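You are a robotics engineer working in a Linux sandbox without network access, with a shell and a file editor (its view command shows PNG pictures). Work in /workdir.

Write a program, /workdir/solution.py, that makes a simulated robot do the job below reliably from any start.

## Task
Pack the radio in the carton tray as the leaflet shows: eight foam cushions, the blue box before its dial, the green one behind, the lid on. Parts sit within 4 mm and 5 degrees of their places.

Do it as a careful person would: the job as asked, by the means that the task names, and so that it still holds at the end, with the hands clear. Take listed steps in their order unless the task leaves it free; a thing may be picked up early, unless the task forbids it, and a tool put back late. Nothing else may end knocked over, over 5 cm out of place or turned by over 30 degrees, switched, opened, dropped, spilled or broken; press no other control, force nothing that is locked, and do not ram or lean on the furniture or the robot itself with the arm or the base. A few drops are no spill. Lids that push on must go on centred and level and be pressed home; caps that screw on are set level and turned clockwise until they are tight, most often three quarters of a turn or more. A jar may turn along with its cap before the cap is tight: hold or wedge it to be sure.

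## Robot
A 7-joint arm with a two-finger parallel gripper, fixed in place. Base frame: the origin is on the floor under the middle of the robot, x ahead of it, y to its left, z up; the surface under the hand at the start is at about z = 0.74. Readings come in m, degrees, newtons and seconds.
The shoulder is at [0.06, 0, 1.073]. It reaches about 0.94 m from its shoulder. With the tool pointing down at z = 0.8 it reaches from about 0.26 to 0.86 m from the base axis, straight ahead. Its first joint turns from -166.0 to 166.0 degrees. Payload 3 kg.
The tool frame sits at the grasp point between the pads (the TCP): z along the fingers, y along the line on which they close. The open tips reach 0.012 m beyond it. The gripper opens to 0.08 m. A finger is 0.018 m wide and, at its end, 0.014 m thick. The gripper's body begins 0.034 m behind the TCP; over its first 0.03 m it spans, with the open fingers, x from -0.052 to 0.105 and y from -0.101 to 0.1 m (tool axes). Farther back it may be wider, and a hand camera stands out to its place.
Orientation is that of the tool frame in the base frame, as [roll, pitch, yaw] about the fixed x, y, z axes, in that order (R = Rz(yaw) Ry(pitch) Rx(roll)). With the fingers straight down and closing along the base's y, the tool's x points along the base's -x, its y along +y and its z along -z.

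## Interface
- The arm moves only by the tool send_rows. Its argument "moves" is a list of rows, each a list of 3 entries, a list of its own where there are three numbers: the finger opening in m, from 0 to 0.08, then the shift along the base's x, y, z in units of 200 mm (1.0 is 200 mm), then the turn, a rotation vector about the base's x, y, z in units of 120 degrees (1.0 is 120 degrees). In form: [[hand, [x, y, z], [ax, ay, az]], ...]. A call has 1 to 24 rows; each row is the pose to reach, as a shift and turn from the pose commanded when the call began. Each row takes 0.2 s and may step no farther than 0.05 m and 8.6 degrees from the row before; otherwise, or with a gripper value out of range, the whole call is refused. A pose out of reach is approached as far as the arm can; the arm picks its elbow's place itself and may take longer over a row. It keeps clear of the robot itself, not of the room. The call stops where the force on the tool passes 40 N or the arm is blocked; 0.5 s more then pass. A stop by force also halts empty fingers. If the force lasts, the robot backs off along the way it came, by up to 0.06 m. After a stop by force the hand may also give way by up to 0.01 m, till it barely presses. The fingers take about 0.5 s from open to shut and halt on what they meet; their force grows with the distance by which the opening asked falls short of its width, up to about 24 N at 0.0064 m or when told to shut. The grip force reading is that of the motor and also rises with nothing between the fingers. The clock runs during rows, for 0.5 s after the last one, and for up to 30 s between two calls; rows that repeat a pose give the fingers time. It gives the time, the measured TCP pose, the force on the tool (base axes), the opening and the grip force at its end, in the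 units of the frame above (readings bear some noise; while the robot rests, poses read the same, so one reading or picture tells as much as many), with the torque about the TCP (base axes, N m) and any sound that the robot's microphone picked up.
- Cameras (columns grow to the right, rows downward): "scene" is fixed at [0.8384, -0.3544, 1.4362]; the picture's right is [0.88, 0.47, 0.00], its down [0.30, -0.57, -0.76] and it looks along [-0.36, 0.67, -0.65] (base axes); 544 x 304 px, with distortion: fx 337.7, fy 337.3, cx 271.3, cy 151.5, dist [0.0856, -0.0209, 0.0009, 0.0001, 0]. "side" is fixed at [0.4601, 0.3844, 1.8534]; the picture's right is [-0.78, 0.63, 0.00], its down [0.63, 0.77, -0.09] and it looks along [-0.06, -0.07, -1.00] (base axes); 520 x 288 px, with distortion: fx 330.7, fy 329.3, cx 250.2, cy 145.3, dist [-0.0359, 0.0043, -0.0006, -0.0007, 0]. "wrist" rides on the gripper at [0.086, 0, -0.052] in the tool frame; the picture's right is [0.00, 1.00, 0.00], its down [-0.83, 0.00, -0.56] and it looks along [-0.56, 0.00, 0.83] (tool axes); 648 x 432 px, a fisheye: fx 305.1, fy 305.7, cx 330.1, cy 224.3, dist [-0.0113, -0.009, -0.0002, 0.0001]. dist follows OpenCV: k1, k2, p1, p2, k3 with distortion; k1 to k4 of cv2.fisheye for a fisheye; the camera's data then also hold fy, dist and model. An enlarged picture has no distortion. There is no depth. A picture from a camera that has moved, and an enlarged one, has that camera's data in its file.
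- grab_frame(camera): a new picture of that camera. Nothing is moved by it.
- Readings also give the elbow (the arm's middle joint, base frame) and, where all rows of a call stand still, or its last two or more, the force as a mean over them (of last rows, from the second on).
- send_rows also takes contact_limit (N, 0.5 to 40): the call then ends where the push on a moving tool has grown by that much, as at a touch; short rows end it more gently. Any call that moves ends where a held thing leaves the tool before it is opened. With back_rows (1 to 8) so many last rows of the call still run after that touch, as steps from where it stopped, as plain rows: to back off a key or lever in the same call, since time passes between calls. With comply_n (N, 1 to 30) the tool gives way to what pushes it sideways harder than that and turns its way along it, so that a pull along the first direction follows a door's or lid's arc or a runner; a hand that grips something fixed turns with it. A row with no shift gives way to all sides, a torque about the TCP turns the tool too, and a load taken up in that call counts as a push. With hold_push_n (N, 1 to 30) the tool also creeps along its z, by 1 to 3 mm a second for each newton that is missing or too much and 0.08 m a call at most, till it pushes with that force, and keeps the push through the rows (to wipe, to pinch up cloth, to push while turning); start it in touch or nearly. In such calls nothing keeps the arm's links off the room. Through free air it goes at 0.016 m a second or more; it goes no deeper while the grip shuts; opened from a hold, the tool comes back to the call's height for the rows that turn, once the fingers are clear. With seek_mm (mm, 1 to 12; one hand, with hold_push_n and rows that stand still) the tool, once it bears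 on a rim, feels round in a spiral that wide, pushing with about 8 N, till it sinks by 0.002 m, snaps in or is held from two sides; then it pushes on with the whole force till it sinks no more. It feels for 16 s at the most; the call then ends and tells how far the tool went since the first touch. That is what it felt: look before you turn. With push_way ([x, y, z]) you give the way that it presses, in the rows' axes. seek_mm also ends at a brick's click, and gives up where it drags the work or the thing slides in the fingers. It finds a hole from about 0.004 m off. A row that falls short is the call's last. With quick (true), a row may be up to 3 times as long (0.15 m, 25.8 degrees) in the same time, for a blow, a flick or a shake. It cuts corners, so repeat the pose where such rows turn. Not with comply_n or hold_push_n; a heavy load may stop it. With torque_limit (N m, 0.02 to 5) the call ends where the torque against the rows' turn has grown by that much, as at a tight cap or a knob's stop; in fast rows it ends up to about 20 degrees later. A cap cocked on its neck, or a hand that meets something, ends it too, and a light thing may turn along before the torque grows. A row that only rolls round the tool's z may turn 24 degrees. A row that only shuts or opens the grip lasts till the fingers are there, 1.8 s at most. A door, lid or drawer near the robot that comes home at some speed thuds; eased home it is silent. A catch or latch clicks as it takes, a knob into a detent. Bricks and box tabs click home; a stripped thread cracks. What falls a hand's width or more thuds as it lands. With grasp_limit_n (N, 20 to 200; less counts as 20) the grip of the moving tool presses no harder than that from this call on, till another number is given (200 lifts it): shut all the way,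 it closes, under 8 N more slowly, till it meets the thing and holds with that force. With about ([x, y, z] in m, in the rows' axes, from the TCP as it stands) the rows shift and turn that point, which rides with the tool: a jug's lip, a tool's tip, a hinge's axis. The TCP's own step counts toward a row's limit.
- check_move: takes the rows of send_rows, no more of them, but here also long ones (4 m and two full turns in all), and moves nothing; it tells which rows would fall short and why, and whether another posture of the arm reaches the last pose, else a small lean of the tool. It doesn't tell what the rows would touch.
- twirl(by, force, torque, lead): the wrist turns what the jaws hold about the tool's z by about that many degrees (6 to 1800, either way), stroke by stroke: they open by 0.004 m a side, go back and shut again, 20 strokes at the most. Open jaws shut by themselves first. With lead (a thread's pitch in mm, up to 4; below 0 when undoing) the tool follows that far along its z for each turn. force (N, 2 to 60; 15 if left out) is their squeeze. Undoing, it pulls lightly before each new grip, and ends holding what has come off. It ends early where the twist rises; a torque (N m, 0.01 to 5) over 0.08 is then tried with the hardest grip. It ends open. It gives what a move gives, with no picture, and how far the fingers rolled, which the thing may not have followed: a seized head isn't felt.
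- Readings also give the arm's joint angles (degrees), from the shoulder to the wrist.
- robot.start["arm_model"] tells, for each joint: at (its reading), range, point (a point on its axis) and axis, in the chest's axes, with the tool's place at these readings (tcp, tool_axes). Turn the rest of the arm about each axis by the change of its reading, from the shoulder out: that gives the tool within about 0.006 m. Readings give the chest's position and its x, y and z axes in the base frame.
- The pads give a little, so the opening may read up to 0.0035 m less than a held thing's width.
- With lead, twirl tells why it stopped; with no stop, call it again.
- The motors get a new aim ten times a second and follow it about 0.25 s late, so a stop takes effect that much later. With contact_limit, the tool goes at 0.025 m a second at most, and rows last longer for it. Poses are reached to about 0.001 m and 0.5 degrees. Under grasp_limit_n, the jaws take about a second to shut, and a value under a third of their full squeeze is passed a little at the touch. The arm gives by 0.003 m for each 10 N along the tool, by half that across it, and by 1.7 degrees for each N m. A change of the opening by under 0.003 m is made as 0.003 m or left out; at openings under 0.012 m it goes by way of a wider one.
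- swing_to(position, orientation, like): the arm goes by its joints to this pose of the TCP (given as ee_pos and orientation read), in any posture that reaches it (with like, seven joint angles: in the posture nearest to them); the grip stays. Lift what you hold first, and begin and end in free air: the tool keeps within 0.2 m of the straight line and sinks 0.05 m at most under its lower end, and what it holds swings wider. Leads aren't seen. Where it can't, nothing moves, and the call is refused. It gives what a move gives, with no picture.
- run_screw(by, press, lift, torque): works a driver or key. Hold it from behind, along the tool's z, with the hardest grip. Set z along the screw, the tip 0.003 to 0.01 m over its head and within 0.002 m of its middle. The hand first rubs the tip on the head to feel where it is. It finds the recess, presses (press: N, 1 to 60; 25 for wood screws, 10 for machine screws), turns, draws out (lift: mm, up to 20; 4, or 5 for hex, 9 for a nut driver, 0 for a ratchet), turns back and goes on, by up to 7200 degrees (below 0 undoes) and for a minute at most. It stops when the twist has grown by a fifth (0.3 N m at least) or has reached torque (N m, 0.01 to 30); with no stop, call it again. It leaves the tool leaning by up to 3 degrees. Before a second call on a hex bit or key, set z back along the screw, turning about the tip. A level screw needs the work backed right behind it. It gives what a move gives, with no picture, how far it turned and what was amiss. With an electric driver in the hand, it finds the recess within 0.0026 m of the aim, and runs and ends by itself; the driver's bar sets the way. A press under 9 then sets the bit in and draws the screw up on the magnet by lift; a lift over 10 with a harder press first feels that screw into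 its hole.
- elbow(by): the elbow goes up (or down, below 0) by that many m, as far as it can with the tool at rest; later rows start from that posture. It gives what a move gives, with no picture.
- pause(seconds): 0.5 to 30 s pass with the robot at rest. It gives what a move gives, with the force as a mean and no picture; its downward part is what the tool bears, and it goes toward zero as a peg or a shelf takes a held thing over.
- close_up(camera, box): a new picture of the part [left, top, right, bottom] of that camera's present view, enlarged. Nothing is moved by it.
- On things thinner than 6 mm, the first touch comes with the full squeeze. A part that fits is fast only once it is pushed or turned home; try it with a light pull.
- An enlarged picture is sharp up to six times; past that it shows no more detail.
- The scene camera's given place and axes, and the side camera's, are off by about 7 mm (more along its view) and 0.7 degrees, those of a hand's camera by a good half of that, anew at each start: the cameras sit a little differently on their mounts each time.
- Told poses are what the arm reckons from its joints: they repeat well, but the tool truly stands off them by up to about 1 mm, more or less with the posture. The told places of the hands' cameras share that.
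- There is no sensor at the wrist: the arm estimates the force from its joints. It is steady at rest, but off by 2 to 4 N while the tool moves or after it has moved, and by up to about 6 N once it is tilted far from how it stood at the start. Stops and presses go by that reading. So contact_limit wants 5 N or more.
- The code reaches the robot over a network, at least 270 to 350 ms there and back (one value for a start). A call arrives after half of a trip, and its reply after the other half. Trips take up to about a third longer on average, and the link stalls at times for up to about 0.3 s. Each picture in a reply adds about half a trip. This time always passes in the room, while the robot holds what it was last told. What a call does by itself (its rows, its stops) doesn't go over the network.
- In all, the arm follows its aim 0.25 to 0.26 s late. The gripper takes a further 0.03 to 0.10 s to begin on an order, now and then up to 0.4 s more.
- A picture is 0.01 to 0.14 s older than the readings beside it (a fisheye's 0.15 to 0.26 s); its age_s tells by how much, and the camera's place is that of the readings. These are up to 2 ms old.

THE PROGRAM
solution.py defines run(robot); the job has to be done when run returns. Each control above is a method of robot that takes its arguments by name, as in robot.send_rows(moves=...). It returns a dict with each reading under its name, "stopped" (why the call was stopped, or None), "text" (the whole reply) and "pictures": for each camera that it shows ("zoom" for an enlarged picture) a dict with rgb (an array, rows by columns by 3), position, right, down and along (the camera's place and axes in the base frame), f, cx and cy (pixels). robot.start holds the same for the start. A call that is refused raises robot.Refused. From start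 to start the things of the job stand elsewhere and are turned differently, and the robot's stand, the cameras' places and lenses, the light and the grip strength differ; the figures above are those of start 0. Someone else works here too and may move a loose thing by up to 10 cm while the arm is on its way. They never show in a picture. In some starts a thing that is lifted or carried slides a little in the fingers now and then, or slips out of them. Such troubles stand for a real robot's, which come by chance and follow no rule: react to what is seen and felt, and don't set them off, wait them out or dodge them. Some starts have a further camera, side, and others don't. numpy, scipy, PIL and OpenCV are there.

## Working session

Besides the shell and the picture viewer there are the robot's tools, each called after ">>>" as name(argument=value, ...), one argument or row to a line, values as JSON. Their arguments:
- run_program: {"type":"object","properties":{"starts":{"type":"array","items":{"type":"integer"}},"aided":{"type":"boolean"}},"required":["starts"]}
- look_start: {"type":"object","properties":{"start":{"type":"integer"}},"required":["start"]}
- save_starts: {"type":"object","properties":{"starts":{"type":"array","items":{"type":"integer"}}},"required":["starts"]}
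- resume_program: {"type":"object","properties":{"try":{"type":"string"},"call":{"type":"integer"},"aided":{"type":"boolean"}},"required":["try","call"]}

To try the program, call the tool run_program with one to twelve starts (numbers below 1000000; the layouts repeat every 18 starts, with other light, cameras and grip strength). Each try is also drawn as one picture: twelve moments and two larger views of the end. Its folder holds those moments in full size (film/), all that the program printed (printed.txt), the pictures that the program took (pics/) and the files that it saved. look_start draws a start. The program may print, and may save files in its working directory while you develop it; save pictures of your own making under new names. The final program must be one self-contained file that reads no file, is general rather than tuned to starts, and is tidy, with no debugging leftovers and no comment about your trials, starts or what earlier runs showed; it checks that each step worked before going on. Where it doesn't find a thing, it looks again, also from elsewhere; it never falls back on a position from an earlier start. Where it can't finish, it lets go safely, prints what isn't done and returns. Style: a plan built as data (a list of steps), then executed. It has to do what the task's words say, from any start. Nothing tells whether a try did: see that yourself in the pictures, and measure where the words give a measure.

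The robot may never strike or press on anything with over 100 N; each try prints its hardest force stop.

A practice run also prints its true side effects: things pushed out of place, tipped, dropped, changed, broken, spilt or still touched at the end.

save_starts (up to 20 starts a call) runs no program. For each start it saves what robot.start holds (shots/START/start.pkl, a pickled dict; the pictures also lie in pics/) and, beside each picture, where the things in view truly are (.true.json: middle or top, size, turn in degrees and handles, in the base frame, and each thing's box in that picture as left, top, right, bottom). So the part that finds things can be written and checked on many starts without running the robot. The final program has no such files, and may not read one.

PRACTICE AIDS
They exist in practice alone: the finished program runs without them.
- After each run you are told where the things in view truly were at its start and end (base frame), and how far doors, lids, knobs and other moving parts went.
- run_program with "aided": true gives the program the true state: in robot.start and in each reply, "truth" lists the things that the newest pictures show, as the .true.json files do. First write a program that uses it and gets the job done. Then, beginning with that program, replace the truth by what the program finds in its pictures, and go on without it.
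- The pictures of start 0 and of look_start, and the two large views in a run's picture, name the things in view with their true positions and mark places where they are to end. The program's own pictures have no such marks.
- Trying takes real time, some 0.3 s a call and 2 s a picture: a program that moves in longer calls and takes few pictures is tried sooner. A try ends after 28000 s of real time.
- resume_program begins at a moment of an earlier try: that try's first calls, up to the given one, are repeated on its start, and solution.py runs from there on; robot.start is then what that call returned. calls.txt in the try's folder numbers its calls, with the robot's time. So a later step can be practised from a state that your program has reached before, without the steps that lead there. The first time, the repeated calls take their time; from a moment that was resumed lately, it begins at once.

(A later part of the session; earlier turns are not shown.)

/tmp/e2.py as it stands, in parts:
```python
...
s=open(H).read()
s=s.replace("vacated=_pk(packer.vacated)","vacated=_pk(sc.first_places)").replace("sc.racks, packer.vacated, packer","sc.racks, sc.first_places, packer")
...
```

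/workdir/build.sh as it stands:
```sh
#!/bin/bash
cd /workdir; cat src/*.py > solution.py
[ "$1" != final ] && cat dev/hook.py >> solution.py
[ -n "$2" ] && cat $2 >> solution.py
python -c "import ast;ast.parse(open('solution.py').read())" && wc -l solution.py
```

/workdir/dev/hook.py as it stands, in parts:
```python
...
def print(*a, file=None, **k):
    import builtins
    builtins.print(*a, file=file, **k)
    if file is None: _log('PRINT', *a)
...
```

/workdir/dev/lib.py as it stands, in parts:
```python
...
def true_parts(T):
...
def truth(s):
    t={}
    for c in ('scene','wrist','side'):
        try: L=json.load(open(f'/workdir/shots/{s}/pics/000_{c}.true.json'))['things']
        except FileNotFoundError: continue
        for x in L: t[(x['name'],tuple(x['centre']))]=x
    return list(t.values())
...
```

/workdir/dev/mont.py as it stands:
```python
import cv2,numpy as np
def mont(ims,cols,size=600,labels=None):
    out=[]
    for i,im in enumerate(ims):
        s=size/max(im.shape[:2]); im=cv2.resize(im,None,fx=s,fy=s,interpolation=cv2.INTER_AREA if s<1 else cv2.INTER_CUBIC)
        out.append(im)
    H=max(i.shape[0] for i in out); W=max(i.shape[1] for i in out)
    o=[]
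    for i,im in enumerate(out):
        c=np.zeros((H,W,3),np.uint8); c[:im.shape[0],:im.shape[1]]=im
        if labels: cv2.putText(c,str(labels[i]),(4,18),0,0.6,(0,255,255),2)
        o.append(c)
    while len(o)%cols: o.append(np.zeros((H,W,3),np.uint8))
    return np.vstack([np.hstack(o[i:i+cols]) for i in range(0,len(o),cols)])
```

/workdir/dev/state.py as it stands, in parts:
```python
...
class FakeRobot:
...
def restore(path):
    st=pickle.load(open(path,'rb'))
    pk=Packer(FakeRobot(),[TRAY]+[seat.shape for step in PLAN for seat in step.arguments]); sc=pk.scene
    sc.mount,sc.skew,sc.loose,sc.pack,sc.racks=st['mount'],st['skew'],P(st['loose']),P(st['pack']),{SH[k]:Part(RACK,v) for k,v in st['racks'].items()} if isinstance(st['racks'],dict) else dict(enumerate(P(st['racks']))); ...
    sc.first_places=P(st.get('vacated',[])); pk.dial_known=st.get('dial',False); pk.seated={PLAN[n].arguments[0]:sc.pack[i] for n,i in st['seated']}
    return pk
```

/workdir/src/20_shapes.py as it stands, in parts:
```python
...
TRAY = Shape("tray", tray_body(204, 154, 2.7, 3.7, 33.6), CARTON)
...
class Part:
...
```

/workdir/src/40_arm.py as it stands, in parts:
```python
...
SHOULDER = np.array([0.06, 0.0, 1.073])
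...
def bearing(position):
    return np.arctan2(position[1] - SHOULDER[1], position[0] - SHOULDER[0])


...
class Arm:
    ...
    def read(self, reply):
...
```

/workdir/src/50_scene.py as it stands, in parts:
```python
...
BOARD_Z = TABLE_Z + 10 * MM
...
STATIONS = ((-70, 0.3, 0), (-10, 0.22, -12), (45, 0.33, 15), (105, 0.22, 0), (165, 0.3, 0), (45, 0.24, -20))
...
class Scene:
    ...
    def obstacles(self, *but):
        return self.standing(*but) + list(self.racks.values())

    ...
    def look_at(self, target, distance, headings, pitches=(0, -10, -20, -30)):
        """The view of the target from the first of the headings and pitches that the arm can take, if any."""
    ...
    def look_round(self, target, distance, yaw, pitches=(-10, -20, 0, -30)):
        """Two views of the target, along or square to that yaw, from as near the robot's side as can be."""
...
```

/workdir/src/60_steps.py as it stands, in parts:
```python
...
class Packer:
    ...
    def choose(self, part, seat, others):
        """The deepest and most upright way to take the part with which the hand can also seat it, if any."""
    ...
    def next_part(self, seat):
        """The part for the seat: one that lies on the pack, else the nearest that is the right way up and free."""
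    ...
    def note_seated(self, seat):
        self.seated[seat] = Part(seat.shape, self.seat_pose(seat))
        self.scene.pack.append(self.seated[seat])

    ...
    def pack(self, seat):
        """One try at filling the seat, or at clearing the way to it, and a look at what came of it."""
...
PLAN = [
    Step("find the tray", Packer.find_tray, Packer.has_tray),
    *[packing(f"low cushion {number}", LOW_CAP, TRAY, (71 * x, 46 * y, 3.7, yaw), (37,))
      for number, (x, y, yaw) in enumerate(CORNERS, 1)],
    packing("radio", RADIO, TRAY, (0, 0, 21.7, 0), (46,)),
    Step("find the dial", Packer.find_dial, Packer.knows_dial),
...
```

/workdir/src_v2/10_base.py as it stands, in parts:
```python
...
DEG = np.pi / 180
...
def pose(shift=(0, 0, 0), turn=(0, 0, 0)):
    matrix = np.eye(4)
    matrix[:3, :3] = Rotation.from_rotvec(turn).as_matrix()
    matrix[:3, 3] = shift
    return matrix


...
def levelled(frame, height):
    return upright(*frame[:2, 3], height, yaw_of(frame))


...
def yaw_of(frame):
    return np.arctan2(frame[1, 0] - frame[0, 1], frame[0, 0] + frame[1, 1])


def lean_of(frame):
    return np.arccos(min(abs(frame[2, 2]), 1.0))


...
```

```bash
cd /workdir; cat src/60_steps.py
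```

```text
# ---------------------------------------------------------------- picking and placing

# In millimetres and degrees in the part's frame: where the fingertips go and their heading, the width that they
# meet and their opening beside it, and the offset from the seat to which the part is lowered. A cushion goes down
# aside of its seat and is then slid home. A box that is held deep slides the last bit between the fingers.
Hold = namedtuple("Hold", "tips heading width opening offset", defaults=[None])
HOLDS = {
    LOW_CAP: [Hold((10, -19, 38), 0, 18, 32, (3.5, 0, -1.5)), Hold((-19, 10, 38), 90, 18, 32, (0, 3.5, -1.5))],
    HIGH_CAP: [Hold((2, 0, 41), 0, 56, 68, (-3.5, -8.5, 1.5)), Hold((0, 2, 41), 90, 56, 68, (-8.5, -3.5, 1.5))],
    RADIO: [Hold((0, 0, 93), 0, 16, 34, (0, 0, -1.5))],
    LID: [Hold((0, 0, 30), 0, 16.5, 36, (0, 0, -3))],
    **dict.fromkeys(BOXES, [Hold((0, 0, 97), 0, 15, 27, (0, 0, 13)), Hold((0, 0, 111), 0, 15, 27, (0, 0, -1))]),
    **dict.fromkeys(LYING[::2], [Hold((0, 0, 1.5), 90, 76, 80)]),
    **dict.fromkeys(LYING[1::2], [Hold((0, 0, 52), 90, 15, 36)]),
}
# Holds on an edge, by which a part that has fallen over is stood up again.
EDGE_HOLDS = {
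    LOW_CAP: [Hold((-19, 0, 32), 0, 56, 68), Hold((0, -19, 32), 90, 56, 68)],
    HIGH_CAP: [Hold((19, 0, 32), 0, 56, 68), Hold((0, 19, 32), 90, 56, 68)],
    **dict.fromkeys(BOXES, [Hold((0, 9, 85), 90, 76, 80), Hold((26, 0, 92), 0, 15, 36)]),
}
PITCHES = np.arange(-35, 36, 5) * DEG
EDGE_PITCHES = np.arange(-65, 66, 5) * DEG
LIGHT_GRIP, FULL_GRIP = 20, 200

# A seat's place is x, y, z and yaw on its base part; on the way down, the robot looks at each of the heights.
Seat = namedtuple("Seat", "shape base place heights")
# A way to take a part as that shape: the shape's pose in the part's frame, and the tool's pose in the shape's.
Choice = namedtuple("Choice", "shape stance hold grip")


def grip_pose(hold, flip, pitch):
    """The tool's pose in the part's frame, with the fingertips' lowest edge where the hold has it."""
    rise = 12 * MM * np.cos(pitch) + 9 * MM * abs(np.sin(pitch))
    return tool_at(np.multiply(hold.tips, MM) + (0, 0, rise), hold.heading * DEG + flip, pitch)


def backed_off(tool, distance):
    """The pose from which the tool comes down as steeply as it can without its pads sweeping sideways."""
    return pose(distance * unit(np.array([0, 0, 1]) - tool[2, 1] * tool[:3, 1])) @ tool


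def awkwardness(tools):
    return sum(lean_of(tool) + abs(wrist_turn(tool) + 30 * DEG) / 20 for tool in tools) / DEG


def has_room(tool, hold, obstacles):
    """Whether the hand can come down there; it doesn't lean far out beyond the parts, where other things stand."""
    overhang = -tool[:2, 2] @ unit(tool[:2, 3] - SHOULDER[:2])
    return (overhang < 0.6 and all(reachable(raised(tool, height)) for height in (0, 0.14))
            and is_clear([tool], hold.opening * MM, obstacles, 1.5 * MM, 0.5 * MM))


def ways_to_take(part, shape, others, holds=HOLDS, pitches=PITCHES):
    """The ways in which the hand can take the part where it is, counting it as that shape."""
    options = itertools.product(stances(part, shape), holds.get(shape, []), (0, np.pi), pitches)
    for stance, hold, flip, pitch in options:
        grip = grip_pose(hold, flip, pitch)
        if has_room(stance @ grip, hold, [part, *others]):
            yield Choice(shape, inv(part.pose) @ stance, hold, grip)


class Packer:
    def __init__(self, robot, shapes):
        self.scene = Scene(robot, shapes)
        self.arm = self.scene.arm
        self.seated = {}
        self.dial_known = False

    def packed(self, shape):
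        return next(part for part in self.scene.pack if part.shape is shape)

    def seat_pose(self, seat, offset=(0, 0, 0)):
        x, y, z, yaw = seat.place
        return self.packed(seat.base).pose @ upright(x * MM, y * MM, z * MM, yaw * DEG) @ pose(np.multiply(offset, MM))

    def is_in_the_way(self, part):
        return self.packed(TRAY).spans(part.middle, 10 * MM)

    def choose(self, part, seat, others):
        """The deepest and most upright way to take the part with which the hand can also seat it, if any."""
        def ends(choice):
            return part.pose @ choice.stance @ choice.grip, self.seat_pose(seat, choice.hold.offset) @ choice.grip

        choices = sorted(ways_to_take(part, seat.shape, others),
                         key=lambda choice: (choice.hold.tips[2], awkwardness(ends(choice))))
        return next((choice for choice in choices if has_room(ends(choice)[1], choice.hold, others)), None)

    def free_places(self, shape, others):
        """Parts of that shape as they could stand where others have stood, the roomiest places first."""
        places = [old for old in self.scene.first_places if old.shape in (RADIO, LID, *CAPS)]
        for old in sorted(places, key=lambda old: -min(norm(old.middle - part.middle) for part in others)):
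            for turn in np.arange(0, 360, 15) * DEG:
                new = Part(shape, old.pose @ upright(0, 0, 0, turn))
                if old.spans(new.outline, 12 * MM).all() and not touches(new.outline, others, 10 * MM, 0):
                    yield new

    def transfers(self, part, shape, others):
        """The ways to take the part and the free places to set it down as that shape, the least awkward first."""
        choices = (list(ways_to_take(part, shape, others))
                   or list(ways_to_take(part, shape, others, EDGE_HOLDS, EDGE_PITCHES)))
        options = [(awkwardness([part.pose @ choice.stance @ choice.grip, new.pose @ choice.grip]) + rank / 8, choice, new)
                   for rank, new in enumerate(self.free_places(shape, others)) for choice in choices]
        for _, choice, new in sorted(options, key=lambda option: option[0]):
            if has_room(new.pose @ choice.grip, choice.hold, others):
                yield choice, new

    def detour(self, part, seat, others, count):
        """The first of so many transfers after which the part can go on to the seat, if there are such."""
        @functools.cache
        def leads_on(new):
            return self.choose(new, seat, others) if count == 1 else self.detour(new, seat, others, count - 1)

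        transfers = self.transfers(part, seat.shape if count == 1 else part.shape, others)
        return next(((choice, new) for choice, new in transfers if leads_on(new)), None)

    def transfer(self, part, choice, new):
        if self.pick(part, choice):
            self.set_down(new.pose)

    def rearrange(self, part, seat):
        """Gets a part that can't go to the seat from where it is, or as it lies, into a better place."""
        others = self.scene.obstacles(part)
        transfer = self.detour(part, seat, others, 1) or self.detour(part, seat, others, 2)
        if transfer:
            self.transfer(part, *transfer)
        else:
            self.shove(part)

    def shoves(self, part, others):
        """Shifts over free table after which the hand could take the part: short ones, towards the robot first."""
        headings = bearing(part.middle) + np.pi + np.array(sorted(range(-180, 180, 15), key=abs)) * DEG
        for distance, heading in itertools.product((0.04, 0.07, 0.1, 0.14), headings):
            shift = apply(upright(0, 0, 0, heading), (distance, 0, 0))
            new = Part(part.shape, upright(*(part.middle + shift)[:2], BOARD_Z, yaw_of(part.pose)))
            if (self.scene.beyond(new.middle) <= self.scene.beyond(part.middle)
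                    and not any(touches(part.outline + share * shift, others, 4 * MM, 0) for share in (0.5, 1))
                    and any(ways_to_take(new, new.shape, others))):
                yield shift

    def shove(self, part):
        """Draws a part that can't be gripped into the open with the fingertips. A tipped cushion rolls over."""
        scene, arm, others = self.scene, self.arm, self.scene.obstacles(part)
        top = part.outline[part.outline[:, 2] > part.outline[:, 2].max() - 3 * MM].mean(axis=0)
        tools = sorted((grip_pose(Hold(top / MM, 0, 0, 0), turn * DEG, pitch * DEG)
                        for turn in range(0, 360, 15) for pitch in range(-45, 46, 15)), key=lambda tool: awkwardness([tool]))
        for shift in self.shoves(part, others):
            for tool in tools:
                path = [raised(tool, 0.03), raised(tool, -4 * MM), raised(pose(shift) @ tool, -4 * MM)]
                if all(map(reachable, path)) and is_clear(path, 0, others, 3 * MM, 0):
                    arm.opening = 0
                    if scene.travel(path[0]):
                        arm.move(raised(tool, -10 * MM), touch=6)
                        arm.wipe(shift, push=7)
                        part.pose = pose(shift) @ part.pose
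                    arm.move(raised(arm.aim, HOVER))
                    arm.opening = WIDE_OPEN / 2
                    return
        raise Trouble(f"the {part.shape.name} can't be gripped where it is")

    def pick(self, part, choice):
        """Takes a last look from just over the part, grips and lifts it. Tells whether it is held."""
        scene, arm, hold = self.scene, self.arm, choice.hold
        arm.opening = hold.opening * MM
        if not scene.travel(backed_off(part.pose @ choice.stance @ choice.grip, HOVER)):
            return False
        found = fit(scene.look(), [part], scene.standing(part), CLOSELY)
        if found.score < GOOD_SCORE:
            return False
        part.pose = found.parts[0].pose
        taken = Part(choice.shape, part.pose @ choice.stance)
        grasp = taken.pose @ choice.grip
        if arm.move(backed_off(grasp, HOVER / 2)) and arm.move(grasp, touch=8):
            arm.set_fingers(0, grasp_limit_n=LIGHT_GRIP if part.shape in BOXES + LYING else FULL_GRIP)
            if 0.35 < arm.width / MM / hold.width < 1.2:
                scene.take(part, taken, hold.width * MM)
                arm.move(raised(arm.aim, 0.035), step=0.012)
                return True
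        arm.set_fingers(hold.opening * MM)
        arm.move(backed_off(arm.aim, HOVER))
        return False

    def lower(self, seat, hold):
        """Takes the held part down to its seat, looking at it and at the pack on the way. Tells if it got there."""
        scene, arm = self.scene, self.arm
        *aside, bottom = hold.offset

        def tool_for(height):
            return self.seat_pose(seat, (*aside, height)) @ scene.grip

        scene.travel(tool_for(seat.heights[0]))
        for height, next_height in zip(seat.heights, (*seat.heights[1:], bottom)):
            views = scene.look()
            if not (scene.see_held(views)
                    and (seat.shape is LID or scene.see_group(views, scene.pack, (UNMOVED, LEVEL)))):
                break
            if not (arm.move(tool_for(height)) and arm.move(tool_for(next_height), touch=6)):
                break
        if arm.tool[2, 3] < tool_for(bottom + 7)[2, 3]:
            return True
        arm.move(raised(arm.aim, tool_for(seat.heights[0])[2, 3] - arm.aim[2, 3]), step=0.02)
        return False

    def settle(self, seat, hold):
        """Brings the lowered part home and eases the grip."""
        scene, arm = self.scene, self.arm

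        def tool_for(along, across):
            tool = self.seat_pose(seat, (across, along, 0) if hold.heading else (along, across, 0)) @ scene.grip
            return raised(tool, arm.aim[2, 3] - tool[2, 3])

        if seat.shape is LOW_CAP:
            arm.move(tool_for(-2, -2), step=0.002)
        elif seat.shape is HIGH_CAP:
            # The wall's inner face, 10 mm from the middle, is kept at the radio while the foam swells.
            widths = np.linspace(arm.width / MM, 48, 7)
            tools = [tool_for(-0.5, -10 * (1 - width / hold.width)) for width in widths]
            arm.move(tools[0], step=0.001)
            arm.send(np.repeat(tools[1:], 4, axis=0), np.repeat(widths[1:] * MM, 4))
            arm.move(tool_for(2.5, -1.4), step=0.001)
            arm.send([arm.aim] * 12, np.repeat([52, 56, 62], 4) * MM)
            arm.move(tool_for(2.5, 3.8), tool_for(2.5, 0), step=0.001)
        elif seat.shape in BOXES:
            arm.send([arm.aim] * 5, [(hold.width + 2) * MM] * 5)

    def set_down(self, place):
        scene, arm = self.scene, self.arm
        scene.travel(raised(place @ scene.grip, HOVER))
        scene.see_held(scene.look())
        arm.move(raised(place @ scene.grip, HOVER / 2))
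        arm.move(raised(place @ scene.grip, TABLE_Z - BOARD_Z - 2 * MM), touch=6)
        scene.loose.append(scene.let_go())

    def put_back(self, hold):
        """Sets the held part down on the nearest free place that the hand can take it to."""
        scene, others = self.scene, self.scene.obstacles()
        places = [new.pose for new in self.free_places(scene.held.shape, others)
                  if has_room(new.pose @ scene.grip, hold, others)]
        if not places:
            raise Trouble(f"there is no place to put the {scene.held.shape.name}")
        self.set_down(min(places, key=lambda place: norm(place @ scene.grip - self.arm.aim)))

    def seat_error(self, part, seat):
        """How far the part is off the seat, as a share of what is allowed."""
        errors = [inv(self.seat_pose(seat)) @ stance for stance in stances(part, seat.shape)]
        return min([max(norm(error[:3, 3]) / (3 * MM), norm(turn_of(error)) / (3.5 * DEG)) for error in errors])

    def is_seated(self, seat, views):
        """Whether the part is seen on its seat, or is hidden. Cushions are taken to sit just as their seats do."""
        part = self.seated[seat]
        others = self.scene.standing(part)
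        if judge(views, [part], others).count < 60:
            return True
        found = fit_warily(views, [part], others, (CLOSELY, LEVEL), part.pose)
        if found.score < 0.45 or self.seat_error(found.parts[0], seat) > 1:
            return False
        if part.shape not in CAPS:
            part.pose = levelled(found.parts[0].pose, part.pose[2, 3])
        return True

    def review(self):
        """Looks over the pack. A part that isn't on its seat counts as loose again, as does one that covers it."""
        scene = self.scene
        views = scene.see_pack(pitch=-30 if scene.pack[-1].shape is LID else -10)
        if self.dial_known:
            scene.see_group(views, [part for part in scene.pack if part.shape in (RADIO, HIGH_CAP)], (CLOSELY, LEVEL))
        seats = [seat for seat in self.seated if seat.base is (RADIO if self.dial_known else TRAY)]
        lost = [seat for seat in seats if not self.is_seated(seat, views) and not self.is_seated(
            seat, scene.look_round(self.seated[seat].middle, 0.22, yaw_of(self.seated[seat].pose), (-30, -15, 0)))]
        for seat in seats:
            if seat in lost or lost and seat.shape in (RADIO, LID):
                scene.pack.remove(self.seated[seat])
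                scene.loose.append(self.seated.pop(seat))

    def take_off(self, part):
        """Takes a loose part that lies on the pack away to a free place."""
        part = self.scene.inspect(part)
        if part:
            transfer = next(self.transfers(part, part.shape, self.scene.obstacles(part)), None)
            if not transfer:
                raise Trouble(f"the {part.shape.name} can't be taken off the pack")
            self.transfer(part, *transfer)

    def next_part(self, seat):
        """The part for the seat: one that lies on the pack, else the nearest that is the right way up and free."""
        def order(part):
            free = any(ways_to_take(part, part.shape, self.scene.obstacles(part)))
            distance = norm(part.middle - self.seat_pose(seat)[:3, 3])
            return not self.is_in_the_way(part), part.shape is not seat.shape, not free, distance

        return self.scene.locate(seat.shape.name, order)

    def note_seated(self, seat):
        self.seated[seat] = Part(seat.shape, self.seat_pose(seat))
        self.scene.pack.append(self.seated[seat])

    def fill(self, seat):
        part = self.next_part(seat)
        if not part:
            return
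        if self.seat_error(part, seat) < 0.8:
            self.scene.loose.remove(part)
            self.note_seated(seat)
        elif not (choice := self.choose(part, seat, self.scene.obstacles(part))):
            self.rearrange(part, seat)
        elif self.pick(part, choice):
            if any(self.lower(seat, choice.hold) for _ in range(1 if seat.shape is LID else 2)):
                self.settle(seat, choice.hold)
                self.scene.let_go()
                self.note_seated(seat)
            else:
                self.put_back(choice.hold)

    def pack(self, seat):
        """One try at filling the seat, or at clearing the way to it, and a look at what came of it."""
        scene = self.scene
        strays = [part for part in scene.loose if self.is_in_the_way(part) and part.shape.name != seat.shape.name]
        try:
            if strays:
                self.take_off(max(strays, key=lambda part: part.middle[2]))
            else:
                self.fill(seat)
        except Dropped:
            scene.search_round(scene.let_go().middle, [Part(seat.shape, self.seat_pose(seat))])
        self.review()

    def find_tray(self):
        self.scene.begin()

    def find_dial(self):
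        """Turns the radio's frame so that its dial, the long side that isn't red, faces along -y."""
        scene, radio = self.scene, self.packed(RADIO)
        panel = np.mgrid[-65:65:27j, -55.5:-55.5:1j, 45:80:8j].reshape(3, -1).T * MM
        sides = sorted((radio.pose @ upright(0, 0, 0, turn) for turn in (0, np.pi)),
                       key=lambda side: norm(apply(side, panel.mean(axis=0)) - SHOULDER))
        for distance, side in itertools.product((0.27, 0.22, 0.33), sides):
            points = apply(side, panel)
            headings = yaw_of(side) + np.array([90, 70, 110, 50, 130]) * DEG
            for view in scene.look_at(points.mean(axis=0), distance, headings, (-10, 0)):
                red_share = np.mean(hue_of(sample(view.rgb, view.project(points)))[:, 0] > 0.22)
                if fit([view], scene.pack, scene.loose, CLOSELY).score > GOOD_SCORE and not 0.08 < red_share < 0.3:
                    radio.pose = side @ upright(0, 0, 0, np.pi * (red_share > 0.08))
                    self.dial_known = True
                    return
        self.review()

    def has_tray(self):
        return bool(self.scene.pack)

    def knows_dial(self):
        return self.dial_known

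    def is_filled(self, seat):
        return seat in self.seated

    def withdraw(self):
        """Sets down what is still held, right where the hand is, and lifts the hand clear."""
        if self.scene.held:
            self.arm.loaded = False
            self.arm.move(raised(self.arm.aim, BOARD_Z + 10 * MM - self.arm.aim[2, 3]), touch=6)
            self.scene.let_go()
        self.arm.move(raised(self.arm.aim, max(1.0 - self.arm.aim[2, 3], 0)))


# ---------------------------------------------------------------- the plan

Step = namedtuple("Step", "name action check arguments", defaults=[()])
CORNERS = [(-1, -1, 0), (1, -1, 90), (1, 1, 180), (-1, 1, 270)]
MOST_TRIES = 10


def packing(name, *seat):
    return Step(name, Packer.pack, Packer.is_filled, (Seat(*seat),))


PLAN = [
    Step("find the tray", Packer.find_tray, Packer.has_tray),
    *[packing(f"low cushion {number}", LOW_CAP, TRAY, (71 * x, 46 * y, 3.7, yaw), (37,))
      for number, (x, y, yaw) in enumerate(CORNERS, 1)],
    packing("radio", RADIO, TRAY, (0, 0, 21.7, 0), (46,)),
    Step("find the dial", Packer.find_dial, Packer.knows_dial),
    packing("blue box", BLUE_BOX, RADIO, (0, -64.5, -18, 0), (116, 38)),
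    packing("green box", GREEN_BOX, RADIO, (0, 64.5, -18, 180), (116, 38)),
    *[packing(f"high cushion {number}", HIGH_CAP, RADIO, (70.1 * x, 45.1 * y, 52, yaw), (46,))
      for number, (x, y, yaw) in enumerate(CORNERS, 1)],
    packing("lid", LID, RADIO, (0, 0, 85.5, 0), (42,)),
]


def run(robot):
    """Works at the first step that isn't done, again if its check fails or a later one undoes it."""
    packer = Packer(robot, [TRAY] + [seat.shape for step in PLAN for seat in step.arguments])
    tries = Counter()
    try:
        while left := [step for step in PLAN if not step.check(packer, *step.arguments)]:
            step = left[0]
            tries[step] += 1
            if tries[step] > MOST_TRIES:
                raise Trouble(f"the step '{step.name}' keeps failing")
            step.action(packer, *step.arguments)
    except (Trouble, robot.Refused) as trouble:
        print(f"Stopped because {trouble}. Not done:", ", ".join(step.name for step in left))
    packer.withdraw()
```

```bash
cd /workdir; cat dev/hook.py; cat dev/state.py; cat dev/ev.sh dev/odd.sh; cat /tmp/edit.py; ls dev; ls runs | tail -30
```

```text
# ======== development hooks
import time as _time, pickle as _pickle, traceback as _tb, sys as _sys
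np.set_printoptions(precision=1, suppress=True, linewidth=200)
_LOG = open('log.txt', 'w'); _S = {'n': 0, 'truth': [], 'calls': 0, 't': 0, 'views': [], 'k': 0}
def _log(*a):
    print(f"[{_S['calls']} {_S['t']:.0f}s]", *a, file=_LOG, flush=True)
_KIND = {'shallow carton tray': 'tray', 'red table radio': 'radio', 'blue lead box': 'blue box', 'green aerial box': 'green box', 'carton lid with a handle': 'lid', 'foam cushion cap': 'cushion'}
_ALL = SHAPES + [RACK]
_NAMES = dict(zip(_ALL, 'tray radio lid low high blue green blueflat blueedge greenflat greenedge rack'.split())); _SH = {v: k for k, v in _NAMES.items()}
_short = _NAMES.get
def _pk(P): return [(_NAMES[p.shape], p.pose.copy()) for p in P]
def _up(L): return [Part(_SH[n], p) for n, p in L]
def _d(a, b):
    e = inv(b) @ a
    return f"{e[:3, 3] / MM}{turn_of(e) / DEG}"
def _vs(part, views):
    L = [x for v in views for x in v.rec['truth'] if _KIND.get(x['name']) == part.shape.name]
    if not L or abs(np.linalg.det(part.pose) - 1) > 1e-3: return ''
    c = apply(part.pose, (0, 0, part.shape.blocks[:, 1, 2].max() / 2))
    x = min(L, key=lambda x: norm(c - x['centre']))
    return f"vs {(c - x['centre']) / MM} yaw {wrap(yaw_of(part.pose) - x['yaw'] * DEG, np.pi / 2) / DEG:.1f} tilt {lean_of(part.pose) / DEG:.1f}/{x['tilt']}"
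class _Robot:
    def __init__(self, robot):
        self._r = robot; self.start = robot.start; self.Refused = robot.Refused
    def __getattr__(self, name):
        def call(**k):
            row = name == 'send_rows' and _S.get('meddle') and _S['meddle'](k)
            if row:
                w = min(_S['packer'].scene.grip_width + 0.012, 0.08); rows = [list(x) for x in k['moves'][:row + 1]]
                for x in rows[-2:]: x[0] = w
                self._r.send_rows(moves=rows); _S['calls'] += 1; k = dict(moves=[[w, [0, 0, 0], [0, 0, 0]]] * 2)
            r = getattr(self._r, name)(**k); _S['calls'] += 1
            if row: r['stopped'] = 'MEDDLE the held thing left the tool'
            pass; _S['t'] = r.get('t', _S['t'])
            if name == 'send_rows' and _S.get('film') and _S['film']():
                f = self._r.grab_frame(camera='wrist'); _S['calls'] += 1; _S.setdefault('frames', []).append((f"{_S['calls']} w{r['gripper_width'] * 1000:.1f} F{np.array(r['contact_force'])}", cv2.imencode('.png', f['pictures']['wrist']['rgb'])[1]))
            if name == 'elbow' or (name == 'send_rows' and abs(r['joint angles'][2]) > 70): _log(name, 'JOINTS', r['joint angles'], r['elbow'])
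            if 'out of reach' in r['text'] and name == 'send_rows': _log('SHORT', r['ee_pos'], [l for l in r['text'].split('\n') if 'out of reach' in l])
            if name == 'grab_frame': _S['truth'] = r.get('truth') or []
            elif r.get('stopped') or 'heard' in r['text'] or 'ound' in r['text']:
                _log('STOP', (r.get('stopped') or '').split(';')[0].replace('the force on the tool changed by as much as was asked','touch').replace('stopped in ',''), np.array(r['ee_pos']) * 1000, 'F', r['contact_force'], 'w', r['gripper_width'], *[l for l in r['text'].split('\n') if 'ound' in l or 'heard' in l])
            return r
        return call
_view_init = View.__init__
def _vi(self, picture, opening, mount, skew):
    _view_init(self, picture, opening, mount, skew); _S['n'] += 1; self.n = _S['n']; sc = _S.get('scene')
    self.rec = dict(n=self.n, call=_S['calls'], pic={k: v for k, v in picture.items() if k != 'rgb'}, png=cv2.imencode('.png', picture['rgb'])[1], opening=opening, mount=mount, skew=skew, truth=_S['truth'], fits=[], standing=_pk(sc.standing()) if sc else [], who=_sys._getframe(3).f_code.co_name)
    _S['views'].append(self.rec)
View.__init__ = _vi
def _noting(name, skip):
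    old = globals()[name]
    def new(views, parts, others, spread, *frame):
        f = old(views, parts, others, spread, *frame); fr = _sys._getframe(1)
        while fr.f_code.co_name.startswith('<'): fr = fr.f_back
        who = fr.f_code.co_name
        if who not in skip and views:
            parts = parts if isinstance(parts, list) else [parts]
            for v in views: v.rec['fits'].append(dict(who=who, parts=_pk(parts), others=_pk(others), spread=spread, frame=frame, found=_pk(f.parts), score=f.score, views=[v.n for v in views]))
            _log(f"  v{'+'.join(str(v.n) for v in views)} {who} {_short(f.parts[0].shape)}x{len(parts)} {f.score:.2f}/{f.count} moved", _d(f.parts[0].pose, parts[0].pose) if not frame else f"{f.change[:3] / MM}{f.change[3:6] / DEG}", _vs(f.parts[0], views))
        return f
    globals()[name] = new
_noting('fit', ('recognise', 'calibrate', 'fit_warily', 'find_pack')); _noting('recognise', ('discover', 'find_fallen')); _noting('fit_warily', ())
def _wrapm(cls, name, after, before=None):
    if not hasattr(cls, name): return
    old = getattr(cls, name)
    def new(self, *a, **k):
        if before: before(self, *a)
        r = old(self, *a, **k)
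        if after: after(self, r, *a)
        return r
    setattr(cls, name, new)
_wrapm(Scene, 'discover', lambda s, r, *a: _log('discover', len(s.loose), [(_short(p.shape), (p.middle * 1000).round().astype(int).tolist(), round(lean_of(p.pose) / DEG)) for p in s.loose[-2:]], 'missing', dict(s.missing())))
_wrapm(Scene, 'begin', lambda s, r: _log('skew', s.skew[:3, 3] / MM, turn_of(s.skew) / DEG))
_wrapm(Arm, 'set_fingers', lambda s, r, o: o or _log(f'fingers {o * 1000:.0f} -> {s.width * 1000:.1f} F {s.force}'))
_wrapm(Packer, 'choose', lambda s, r, part, seat, o: part in s.scene.loose and _log('CHOOSE', _short(part.shape), seat.place, r and (r.hold.tips, f"head {wrist_turn(part.pose @ r.stance @ r.grip) / DEG:.0f} pitch {np.arcsin(r.grip[2, 0]) / DEG:.0f}")))
_wrapm(Packer, 'is_seated', lambda s, r, seat, views: r or _log('SEATED False', _short(seat.shape), seat.place))
_wrapm(Packer, 'lower', lambda s, r, seat, hold: _log('lower', r, _d(s.arm.tool @ inv(s.scene.grip), s.seat_pose(seat, hold.offset)), s.arm.force))
_wrapm(Packer, 'shove', lambda s, r, p: _log('DRAGGED to', p.middle * 1000, f'lean {lean_of(s.arm.aim) / DEG:.0f}'), lambda s, p: _log('DRAGGED from', _short(p.shape), p.middle * 1000, f'tilt {lean_of(p.pose) / DEG:.0f}'))
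_wrapm(Packer, 'transfer', None, lambda s, p, c, new: _log('TRANSFER', _short(p.shape), (p.middle * 1000).round(), '->', _short(new.shape), f"lean {lean_of(p.pose @ c.stance @ c.grip) / DEG:.0f} head {wrist_turn(p.pose @ c.stance @ c.grip) / DEG:.0f}"))
_wrapm(Packer, 'set_down', None, lambda s, place: _log('SETDOWN', place[:3, 3] * 1000, f"lean {lean_of(place @ s.scene.grip) / DEG:.0f} head {wrist_turn(place @ s.scene.grip) / DEG:.0f}"))
_wrapm(Scene, 'find_pack', lambda s, r, v: _log('FINDPACK', s.pack[0].middle * 1000))
def _err(s, r, *a):
    if _sys._getframe(2).f_code.co_name == 'lower': _log('  err', (s.tool[:3, 3] - a[-1][:3, 3]) / MM, turn_of(s.tool @ inv(a[-1])) / DEG)
_wrapm(Arm, 'move', _err)
def _near(s, r, place):
    _log('NEAR', (place * 1000).round(), [(x['name'][:6], (np.array(x['centre']) * 1000).round().astype(int).tolist(), x['tilt']) for x in _S['truth'] if norm(np.array(x['centre'][:2]) - place[:2]) < 0.13 and 'board' not in x['name']])
_wrapm(Scene, 'search_round', _near)
_wrapm(Scene, 'look', lambda s, r: _S.update(scene=s))
_SEATS = {st.arguments[0]: n for n, st in enumerate(PLAN) if st.arguments}
def _save(packer, name):
    sc = packer.scene; _S['k'] += 1
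    _pickle.dump(dict(call=_S['calls'], mount=sc.mount, skew=sc.skew, loose=_pk(sc.loose), pack=_pk(sc.pack), racks={_NAMES[k]: v.pose for k, v in sc.racks.items()}, vacated=_pk(sc.first_places), dial=packer.dial_known, arm={k: v for k, v in vars(sc.arm).items() if k != 'robot'}, seated=[(_SEATS[s], sc.pack.index(p)) for s, p in packer.seated.items()]), open(f"state{_S['k']}.pkl", 'wb'))
    _log('STEP', _S['k'], name)
def _restore(packer, st):
    sc = packer.scene
    sc.mount, sc.skew, sc.loose, sc.pack, sc.racks, sc.first_places, packer.dial_known = st['mount'], st['skew'], _up(st['loose']), _up(st['pack']), {_SH[k]: Part(RACK, v) for k, v in st['racks'].items()}, _up(st['vacated']), st['dial']
    vars(sc.arm).update(st['arm']); sc.first_places = sc.first_places + [Part(p.shape, levelled(p.pose, BOARD_Z)) for p in sc.loose if len(sc.first_places) < 12]; packer.seated = {PLAN[n].arguments[0]: sc.pack[i] for n, i in st['seated']}
_wrapm(Packer, '__init__', lambda s, r, *a: (_S.update(packer=s), _S.get('resume') and _restore(s, _S['resume'])))
def _wrap_step(step):
    def action(packer, *a):
        _save(packer, step.name)
        if step.name == _S.get('until'): raise Trouble('dev stop')
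        _S['step'] = step.name
        return _S.get('override', {}).get(step.name, step.action)(packer, *a)
    return step._replace(action=action)
PLAN = [_wrap_step(step) for step in PLAN]
def _score(robot):
    T = {}
    for cam in ('scene', 'wrist'):
        for x in robot.grab_frame(camera=cam).get('truth') or []: T[x['name'], tuple(np.round(x['centre'], 3))] = x
    T = list(T.values()); tray = [x for x in T if 'tray' in x['name']]
    if not tray: return
    tray = tray[0]; F = inv(upright(*tray['centre'][:2], 0, tray['yaw'] * DEG)); out = {}
    for x in T:
        n = _KIND.get(x['name']); c = apply(F, x['centre']) / MM
        if n in (None, 'tray'): continue
        if n == 'cushion': n = 'low' if c[2] < 800 else 'high'
        g = {'low': (71, 46, 771.7), 'high': (71, 46, 842), 'radio': (0, 0, 815), 'blue box': (0, 65, 803.7), 'green box': (0, 65, 803.7), 'lid': (0, 0, 872)}[n]
        out.setdefault(n[:5], []).append(f"{norm(abs(c) - g):.1f}" + ('' if n == 'high' else f"/{abs(wrap(x['yaw'] - tray['yaw'], 90)):.0f}") + (f"T{x['tilt']}" if abs(wrap(x['tilt'], 90)) > 1 else ''))
    _log('SCORE', *[k + ' ' + ','.join(v) for k, v in out.items()])
def _dropper(chance, seed=0):
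    st = dict(held=None, steps=set())
    def meddle(k):
        sc = _S['packer'].scene
        if 'rng' not in st: st['rng'] = np.random.default_rng(int(abs(sc.arm.tool[:3, 3]).sum() * 1e5) + seed)
        if sc.held is None or not sc.arm.loaded: return 0
        if sc.held is not st['held']:
            st.update(held=sc.held, n=0, go=_S['step'] not in st['steps'] and st['rng'].random() < chance.get(_S['step'].split()[0], 0), when=st['rng'].choice([2, 2, 2, 2, 3])); st['steps'].add(_S['step'])
        st['n'] += 1
        if st['go'] and st['n'] == st['when']: return int(st['rng'].integers(1, max(len(k['moves']), 2)))
    return meddle
_run = run
def print(*a, file=None, **k):
    import builtins
    builtins.print(*a, file=file, **k)
    if file is None: _log('PRINT', *a)
def run(robot):
    t = _time.time()
    try:
        r = _Robot(robot)
        if robot.start['t'] > 1:
            _S['resume'] = _pickle.load(open(RESUME, 'rb')); r.start = dict(robot.start, **r.grab_frame(camera='wrist'))
        _run(r)
    except Exception: _tb.print_exc(file=_LOG); print(_tb.format_exc()[-300:])
    try: _score(robot)
    except Exception: _tb.print_exc(file=_LOG)
    _log('END real', round(_time.time() - t), 'cpu', round(_time.process_time()))
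    _pickle.dump(_S.get('frames', []), open('frames.pkl', 'wb'))
    _pickle.dump(_S['views'], open('views.pkl', 'wb'))
from lib import *
class FakeRobot:
    Refused=Exception
    def __init__(s): s.start=pickle.load(open('/workdir/shots/0/start.pkl','rb'))
def restore(path):
    st=pickle.load(open(path,'rb'))
    pk=Packer(FakeRobot(),[TRAY]+[seat.shape for step in PLAN for seat in step.arguments]); sc=pk.scene
    sc.mount,sc.skew,sc.loose,sc.pack,sc.racks=st['mount'],st['skew'],P(st['loose']),P(st['pack']),{SH[k]:Part(RACK,v) for k,v in st['racks'].items()} if isinstance(st['racks'],dict) else dict(enumerate(P(st['racks']))); vars(sc.arm).update(st['arm'])
    sc.first_places=P(st.get('vacated',[])); pk.dial_known=st.get('dial',False); pk.seated={PLAN[n].arguments[0]:sc.pack[i] for n,i in st['seated']}
    return pk
#!/bin/bash
# ev.sh RUN from nlines width : compact event list
grep -vE "JOINTS|  err|see_held|fingers|is_seated|see_group|pick |adopt|lower True|CHOOSE.*head|touch" runs/$1/log.txt | sed -n "/$2/,\$p" | sed -E 's/^\[([0-9]+) [0-9]+s\] +/\1 /; s/moved.*vs/vs/; s/the held thing left the tool//; s/ +/ /g; s/ F \[.*//' | awk '{k=$0; sub(/^[0-9]+ (v[0-9+]+ )?/,"",k); k=substr(k,1,12); if(k!=p||k!~/inspect/)print; p=k}' | cut -c1-${4:-150} | head -${3:-30}
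#!/bin/bash
# odd.sh RUN width nlines : unusual events
for d in runs/$1*; do echo "== $d $(grep -c STEP $d/log.txt) steps $(tail -1 $d/log.txt | cut -c1-60)"; grep -E "left the tool|JOINTS|NEAR|SEATED.*False|lower False|SHORT|Traceback|Error|DRAGGED|CHOOSE.*None|thud|TRANSFER|SETDOWN|FINDPACK|PRINT|STOP.*(force|blocked)|MEDDLE|SCORE" $d/log.txt | cut -c1-${2:-200} | head -${3:-14}; done
def sub(path, pairs):
    s=open(path).read()
    for a,b in pairs:
        assert s.count(a)==1,(path,s.count(a),a[:70])
        s=s.replace(a,b)
    open(path,'w').write(s)
def between(path, start, end, new):
    s=open(path).read(); assert s.count(start)==1,(start,s.count(start)); i=s.index(start); j=s.index(end,i+1)
    open(path,'w').write(s[:i]+new+s[j:])
col.py
dial.py
ev.sh
frames.py
geo.py
held.py
held2.py
hook.py
hook_v1.py
leaf.py
lib.py
lid.py
m2.py
measure.py
mini.py
mont.py
odd.sh
par.pkl
par2.pkl
rel.py
show.py
showset.py
skew0.pkl
skew15.pkl
skew19.pkl
skew2.pkl
skew22.pkl
skew7.pkl
slides.py
state.py
t1.py
t10.py
t11.py
t12.py
t2.py
t3.py
t4.py
t5.py
t6.py
t7.py
t8.py
t9.py
x1.py
x2.py
022_start10
022_start11
022_start12
022_start13
022_start14
022_start16
022_start17
022_start20
022_start21
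022_start23
022_start24
022_start9
023_start24
024_start0
024_start12
024_start13
024_start16
024_start7
024_start9
025_start0
026_start0
027_start0
028_start1
028_start10
028_start2
028_start3
028_start4
028_start5
028_start6
028_start8
```

```bash
cd /workdir; ./build.sh dev; cat dev/lib.py; cat dev/t12.py; ls runs | head -120 | tr '\n' ' '; nproc
```

```text
1527 solution.py
import sys,pickle,time,glob,json
sys.path.insert(0,'/workdir/dev')
from mont import mont
exec(''.join(open(f).read() for f in sorted(glob.glob('/workdir/src/*.py'))))
np.set_printoptions(precision=2,suppress=True,linewidth=170)
KIND={'shallow carton tray':TRAY,'red table radio':RADIO,'blue lead box':BLUE_BOX,'green aerial box':GREEN_BOX,'carton lid with a handle':LID}
def true_parts(T):
    out=[]
    for x in T:
        if x['name']=='foam cushion cap':
            if x['tilt']<45: sh,yaw=LOW_CAP,x['yaw']
            else: sh,yaw=HIGH_CAP,x['yaw']+HIGH_OFF
        elif x['name'] in KIND: sh,yaw=KIND[x['name']],x['yaw']
        else: continue
        out.append(Part(sh,upright(x['centre'][0],x['centre'][1],x['foot_top_z'][0],yaw*DEG)))
    return out
HIGH_OFF=45
def draw(view,parts,scale=2,others=None,hand=False):
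    im=cv2.resize(view.rgb.clip(0,255).astype(np.uint8)[...,::-1],None,fx=scale,fy=scale,interpolation=cv2.INTER_CUBIC)
    for p in parts:
        s=sights_of([view],[p],[q for q in (others or parts) if q is not p])
        if not s: continue
        s=s[0]; a=s.agreement()
        for u,v in zip(s.pixels,a): cv2.circle(im,tuple(((u+0.5)*scale-0.5).round().astype(int).tolist()),1 if scale<2 else 2,(0,255,0) if v>0.4 else (0,0,255),-1)
    if hand:
        e=edges_of(view.hand,0.002)
        for u in view.project(apply(view.tool,e.points)): cv2.circle(im,tuple(((u+0.5)*scale-0.5).round().astype(int).tolist()),1,(255,255,0),-1)
    return im
def load(s):
    d=pickle.load(open(f'/workdir/runs/008_start{s}/set.pkl','rb'))
    st=d['start']; tool=pose(st['ee_pos'],Rotation.from_euler('xyz',st['orientation'],degrees=True).as_rotvec())
    return d,inv(tool)@told_pose(d['startcam'])
def diff(a,b,period=2*np.pi):
    return np.r_[(a[:3,3]-b[:3,3])/MM,wrap(yaw_of(a)-yaw_of(b),period)/DEG,lean_of(a)/DEG]
def truth(s):
    t={}
    for c in ('scene','wrist','side'):
        try: L=json.load(open(f'/workdir/shots/{s}/pics/000_{c}.true.json'))['things']
        except FileNotFoundError: continue
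        for x in L: t[(x['name'],tuple(x['centre']))]=x
    return list(t.values())
SH=dict(zip('tray radio lid low high blue green blueflat blueedge greenflat greenedge rack'.split(),SHAPES+[RACK])); NAME={v:k for k,v in SH.items()}
SH.update({'cushion that opens upward':LOW_CAP,'cushion that opens downward':HIGH_CAP,'blue box':BLUE_BOX,'green box':GREEN_BOX})
def views(run):
    run=glob.glob(f'/workdir/runs/{run}*')[0] if not run.startswith('/') else run
    return {r['n']:r for r in pickle.load(open(run+'/views.pkl','rb'))}
def mkview(r): return View(dict(r['pic'],rgb=cv2.imdecode(r['png'],1)),r['opening'],r['mount'],r['skew'])
def P(l): return [Part(SH[n],p.copy()) for n,p in l]
from state import *
for s in (0,2,7,15):
    st=pickle.load(open(f'/workdir/shots/{s}/start.pkl','rb'))
    tool=pose(st['ee_pos'],Rotation.from_euler('xyz',st['orientation'],degrees=True).as_rotvec())
    w,f,l=wrist_of(tool); print(st['joint angles'], np.arccos(f@tool[:3,2])/DEG, wrap(np.arctan2(-l@tool[:3,1],-l@tool[:3,0])-45*DEG)/DEG, wrist_turn(tool)/DEG)
for r in (0.45,0.55,0.65,0.75,0.85):
    print(r,[ (h,[p for p in range(-60,61,5) if all(reachable(raised(tool_at((r+0.06,0,0.8),h*DEG,p*DEG),z)) for z in (0,0.14))][::1]) and (h,(lambda L:(L[0],L[-1]) if L else None)([p for p in range(-60,61,5) if all(reachable(raised(tool_at((r+0.06,0,0.8),h*DEG,p*DEG),z)) for z in (0,0.14))])) for h in (-80,-45,0,45,90,135,170)])
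002_start0 003_start0 004_start0 005_start0 006_start0 008_start0 008_start15 008_start19 008_start2 008_start22 008_start7 009_start0 010_start0 011_start0 012_start0 013_start0 013_start7 014_start0 014_start7 015_start0 015_start7 016_start0 016_start7 017_start7 018_start0 018_start7 019_start0 020_start0 021_start1 021_start3 021_start4 021_start5 021_start6 021_start8 022_start10 022_start11 022_start12 022_start13 022_start14 022_start16 022_start17 022_start20 022_start21 022_start23 022_start24 022_start9 023_start24 024_start0 024_start12 024_start13 024_start16 024_start7 024_start9 025_start0 026_start0 027_start0 028_start1 028_start10 028_start2 028_start3 028_start4 028_start5 028_start6 028_start8 2
```

```bash
cd /workdir; cat > dev/t13.py <<'E'
from state import *
import os,re
for run in sorted(glob.glob('/workdir/runs/02[124]_*')):
    log=open(run+'/log.txt').read(); out=[]
    steps=re.findall(r'STEP (\d+) (.*)',log)
    for k,name in steps:
        if 'find' in name: continue
        try: pk=restore(f'{run}/state{k}.pkl')
        except Exception as e: out.append(f'ERR{k}'); break
        sc=pk.scene; seat=[s for s in PLAN if s.name==name][0].arguments[0]
        sc.travel=lambda g: True; sc.look=lambda: [1]
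        known=[p for p in sc.loose if p.shape.name==seat.shape.name]
        if not known: continue
        sc.locate=lambda name,order: min(known,key=order)
        part=pk.next_part(seat)
        nv=len(sc.look_round(part.middle,0.12+norm(part.shape.size),yaw_of(part.pose)+45*DEG))
        middle=np.mean([p.middle for p in sc.pack],axis=0)
        nv2=len(sc.look_round(middle,0.28,yaw_of(sc.pack[0].pose)+45*DEG,(-10,-20,0,-30)))
        c=pk.choose(part,seat,sc.obstacles(part))
        out.append(f"{name[0]}{'' if nv==2 and nv2==2 else f'(v{nv}{nv2})'}{'X' if not c else round(lean_of(part.pose@c.stance@c.grip)/DEG)}")
    print(os.path.basename(run),' '.join(out),flush=True)
E
cd dev; time python t13.py; python t12.py | tail -5
```

```text
0.45 [(-80, (0, 60)), (-45, (-15, 60)), (0, (0, 60)), (45, (-30, 60)), (90, (-60, 60)), (135, (-60, 30)), (170, (-60, 20))]
0.55 [(-80, (0, 60)), (-45, (-20, 60)), (0, (-10, 60)), (45, (-50, 60)), (90, (-60, 60)), (135, (-60, 50)), (170, (-60, 10))]
0.65 [(-80, (-5, 60)), (-45, (-25, 45)), (0, (-40, 35)), (45, (-60, 45)), (90, (-60, 60)), (135, (-45, 60)), (170, (-35, 15))]
0.75 [(-80, (-10, 35)), (-45, (-30, 10)), (0, (-25, 10)), (45, (-60, 10)), (90, (-55, 55)), (135, (-10, 60)), (170, (-10, 45))]
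0.85 [(-80, None), (-45, (-45, -35)), (0, (-60, -20)), (45, (-60, -35)), (90, None), (135, (35, 60)), (170, (25, 60))]Traceback (most recent call last):
  File "/workdir/dev/t13.py", line 10, in <module>
    sc=pk.scene; seat=[s for s in PLAN if s.name==name][0].arguments[0]
                      ~~~~~~~~~~~~~~~~~~~~~~~~~~~~~~~~~^^^
IndexError: list index out of range

real	0m3.124s
user	0m3.231s
sys	0m0.051s
```

```bash
cd /workdir; grep STEP runs/021_start1/log.txt | head -20; grep STEP runs/024_start0/log.txt | head -20
```

```text
[0 0s] STEP 0 find the tray
[33 95s] STEP 1 low cushion 1
[52 127s] STEP 2 low cushion 2
[70 158s] STEP 3 low cushion 3
[87 187s] STEP 4 low cushion 4
[104 217s] STEP 5 radio
[121 246s] STEP 6 find the dial
[129 265s] STEP 7 blue box
[148 300s] STEP 8 green box
[222 440s] STEP 9 high cushion 1
[248 496s] STEP 10 high cushion 2
[270 544s] STEP 11 high cushion 3
[291 589s] STEP 12 high cushion 4
[313 638s] STEP 13 check the pack
[319 652s] STEP 14 lid
[0 0s] STEP 1 find the tray
[35 102s] STEP 2 low cushion 1
[58 156s] STEP 3 low cushion 2
[79 201s] STEP 4 low cushion 3
[102 253s] STEP 5 low cushion 4
[124 302s] STEP 6 radio
[142 342s] STEP 7 radio
[163 389s] STEP 8 find the dial
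[166 398s] STEP 9 blue box
[190 449s] STEP 10 green box
[215 505s] STEP 11 high cushion 1
[246 586s] STEP 12 high cushion 1
```

```bash
cd /workdir; cat > dev/t13.py <<'E'
from state import *
def scene_of(s):
    pk=Packer(FakeRobot(),[TRAY]+[seat.shape for step in PLAN for seat in step.arguments]); sc=pk.scene
    parts=true_parts(truth(s)); sc.pack=[p for p in parts if p.shape is TRAY]; sc.loose=[p for p in parts if p.shape is not TRAY]
    sc.first_places=[Part(p.shape,levelled(p.pose,BOARD_Z)) for p in sc.loose]
    sc.travel=lambda g: True; sc.look=lambda: [1]
    sc.locate=lambda name,order: min([p for p in sc.loose if p.shape.name==name],key=order)
    return pk
if __name__=='__main__':
  for s in range(18):
    pk=scene_of(s); sc=pk.scene; out=[f'{len(sc.loose)} tray r={norm(sc.pack[0].middle[:2]-SHOULDER[:2]):.2f}']
    tray=sc.pack[0]
    out.append('st%d'%len([v for turn,d,p in STATIONS for v in sc.look_at(tray.middle,d,[bearing(tray.middle)+turn*DEG],[p])]))
    for step in PLAN:
        if not step.arguments: continue
        seat=step.arguments[0]
        try: part=pk.next_part(seat)
        except ValueError: out.append('?'); continue
        nv=len(sc.look_round(part.middle,0.12+norm(part.shape.size),yaw_of(part.pose)+45*DEG))
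        middle=np.mean([p.middle for p in sc.pack],axis=0)
        nv2=len(sc.look_round(middle,0.28,yaw_of(sc.pack[0].pose)+45*DEG,(-10,-20,0,-30)))
        c=pk.choose(part,seat,sc.obstacles(part))
        out.append(f"{step.name[:2]}{'' if nv==2 and nv2==2 else f'(v{nv}{nv2})'}{'X' if not c else round(lean_of(part.pose@c.stance@c.grip)/DEG)}")
        sc.loose.remove(part); pk.note_seated(seat)
    print(s,' '.join(out),flush=True)
E
cd dev; time python t13.py
```

```text
0 12 tray r=0.59 st6 lo10 lo0 lo0 lo0 ra0 bl0 gr0 hi0 hi10 hi0 hi0 li0
1 12 tray r=0.62 st6 lo0 lo0 lo0 lo0 ra0 bl0 gr0 hi0 hi0 hi0 hi0 li0
2 12 tray r=0.71 st6 lo0 lo0 lo5 lo0 ra0 bl0 gr0 hi0 hi0 hi10 hi0 li35
3 12 tray r=0.66 st6 lo0 lo0 lo0 lo0 ra0 bl0 gr0 hi10 hi10 hi0 hi0 li0
4 12 tray r=0.72 st6 lo0 lo0 lo0 lo0 ra0 bl0 grX hi5 hi0 hiX hi0 li(v12)30
5 12 tray r=0.60 st6 lo0 lo0 lo0 lo0 ra0 bl0 gr0 hi0 hi0 hi0 hi0 li0
6 12 tray r=0.54 st6 lo0 lo0 lo0 lo0 ra0 bl0 gr0 hi10 hi10 hi0 hi0 li0
7 12 tray r=0.68 st6 lo0 lo0 lo0 lo0 ra0 bl5 gr15 hi0 hi0 hi0 hi0 liX
8 12 tray r=0.59 st6 lo0 lo0 lo0 lo0 ra0 bl0 gr0 hi0 hi10 hi0 hi0 li0
9 12 tray r=0.65 st6 lo0 lo0 lo0 lo0 ra0 bl0 gr10 hi0 hi0 hi0 hi0 liX
10 12 tray r=0.64 st6 lo10 lo0 lo0 lo0 ra0 bl0 gr0 hi10 hi10 hi0 hi0 li30
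11 12 tray r=0.61 st6 lo0 lo0 lo0 lo0 ra0 bl0 gr0 hi0 hi0 hi10 hi0 li0
12 12 tray r=0.55 st6 lo0 lo0 lo0 lo0 ra0 bl0 gr0 hi10 hi0 hi0 hi0 li0
13 12 tray r=0.60 st6 lo0 lo0 lo0 lo0 ra0 bl0 gr0 hi0 hi10 hi0 hi0 li0
14 12 tray r=0.63 st6 lo0 lo0 lo0 lo0 ra0 bl0 gr0 hi0 hi10 hi0 hi0 li0
15 12 tray r=0.66 st6 lo0 lo0 lo0 lo0 ra0 bl0 gr0 hi0 hi0 hi10 hi0 li15
16 12 tray r=0.70 st6 lo0 lo0 lo0 lo0 ra0 bl0 gr10 hi10 hi0 hi0 hi0 liX
17 12 tray r=0.67 st6 lo0 lo0 lo0 lo0 ra0 bl0 gr0 hi0 hi0 hi0 hi0 li0
real	0m45.424s
user	0m44.793s
sys	0m0.076s
```

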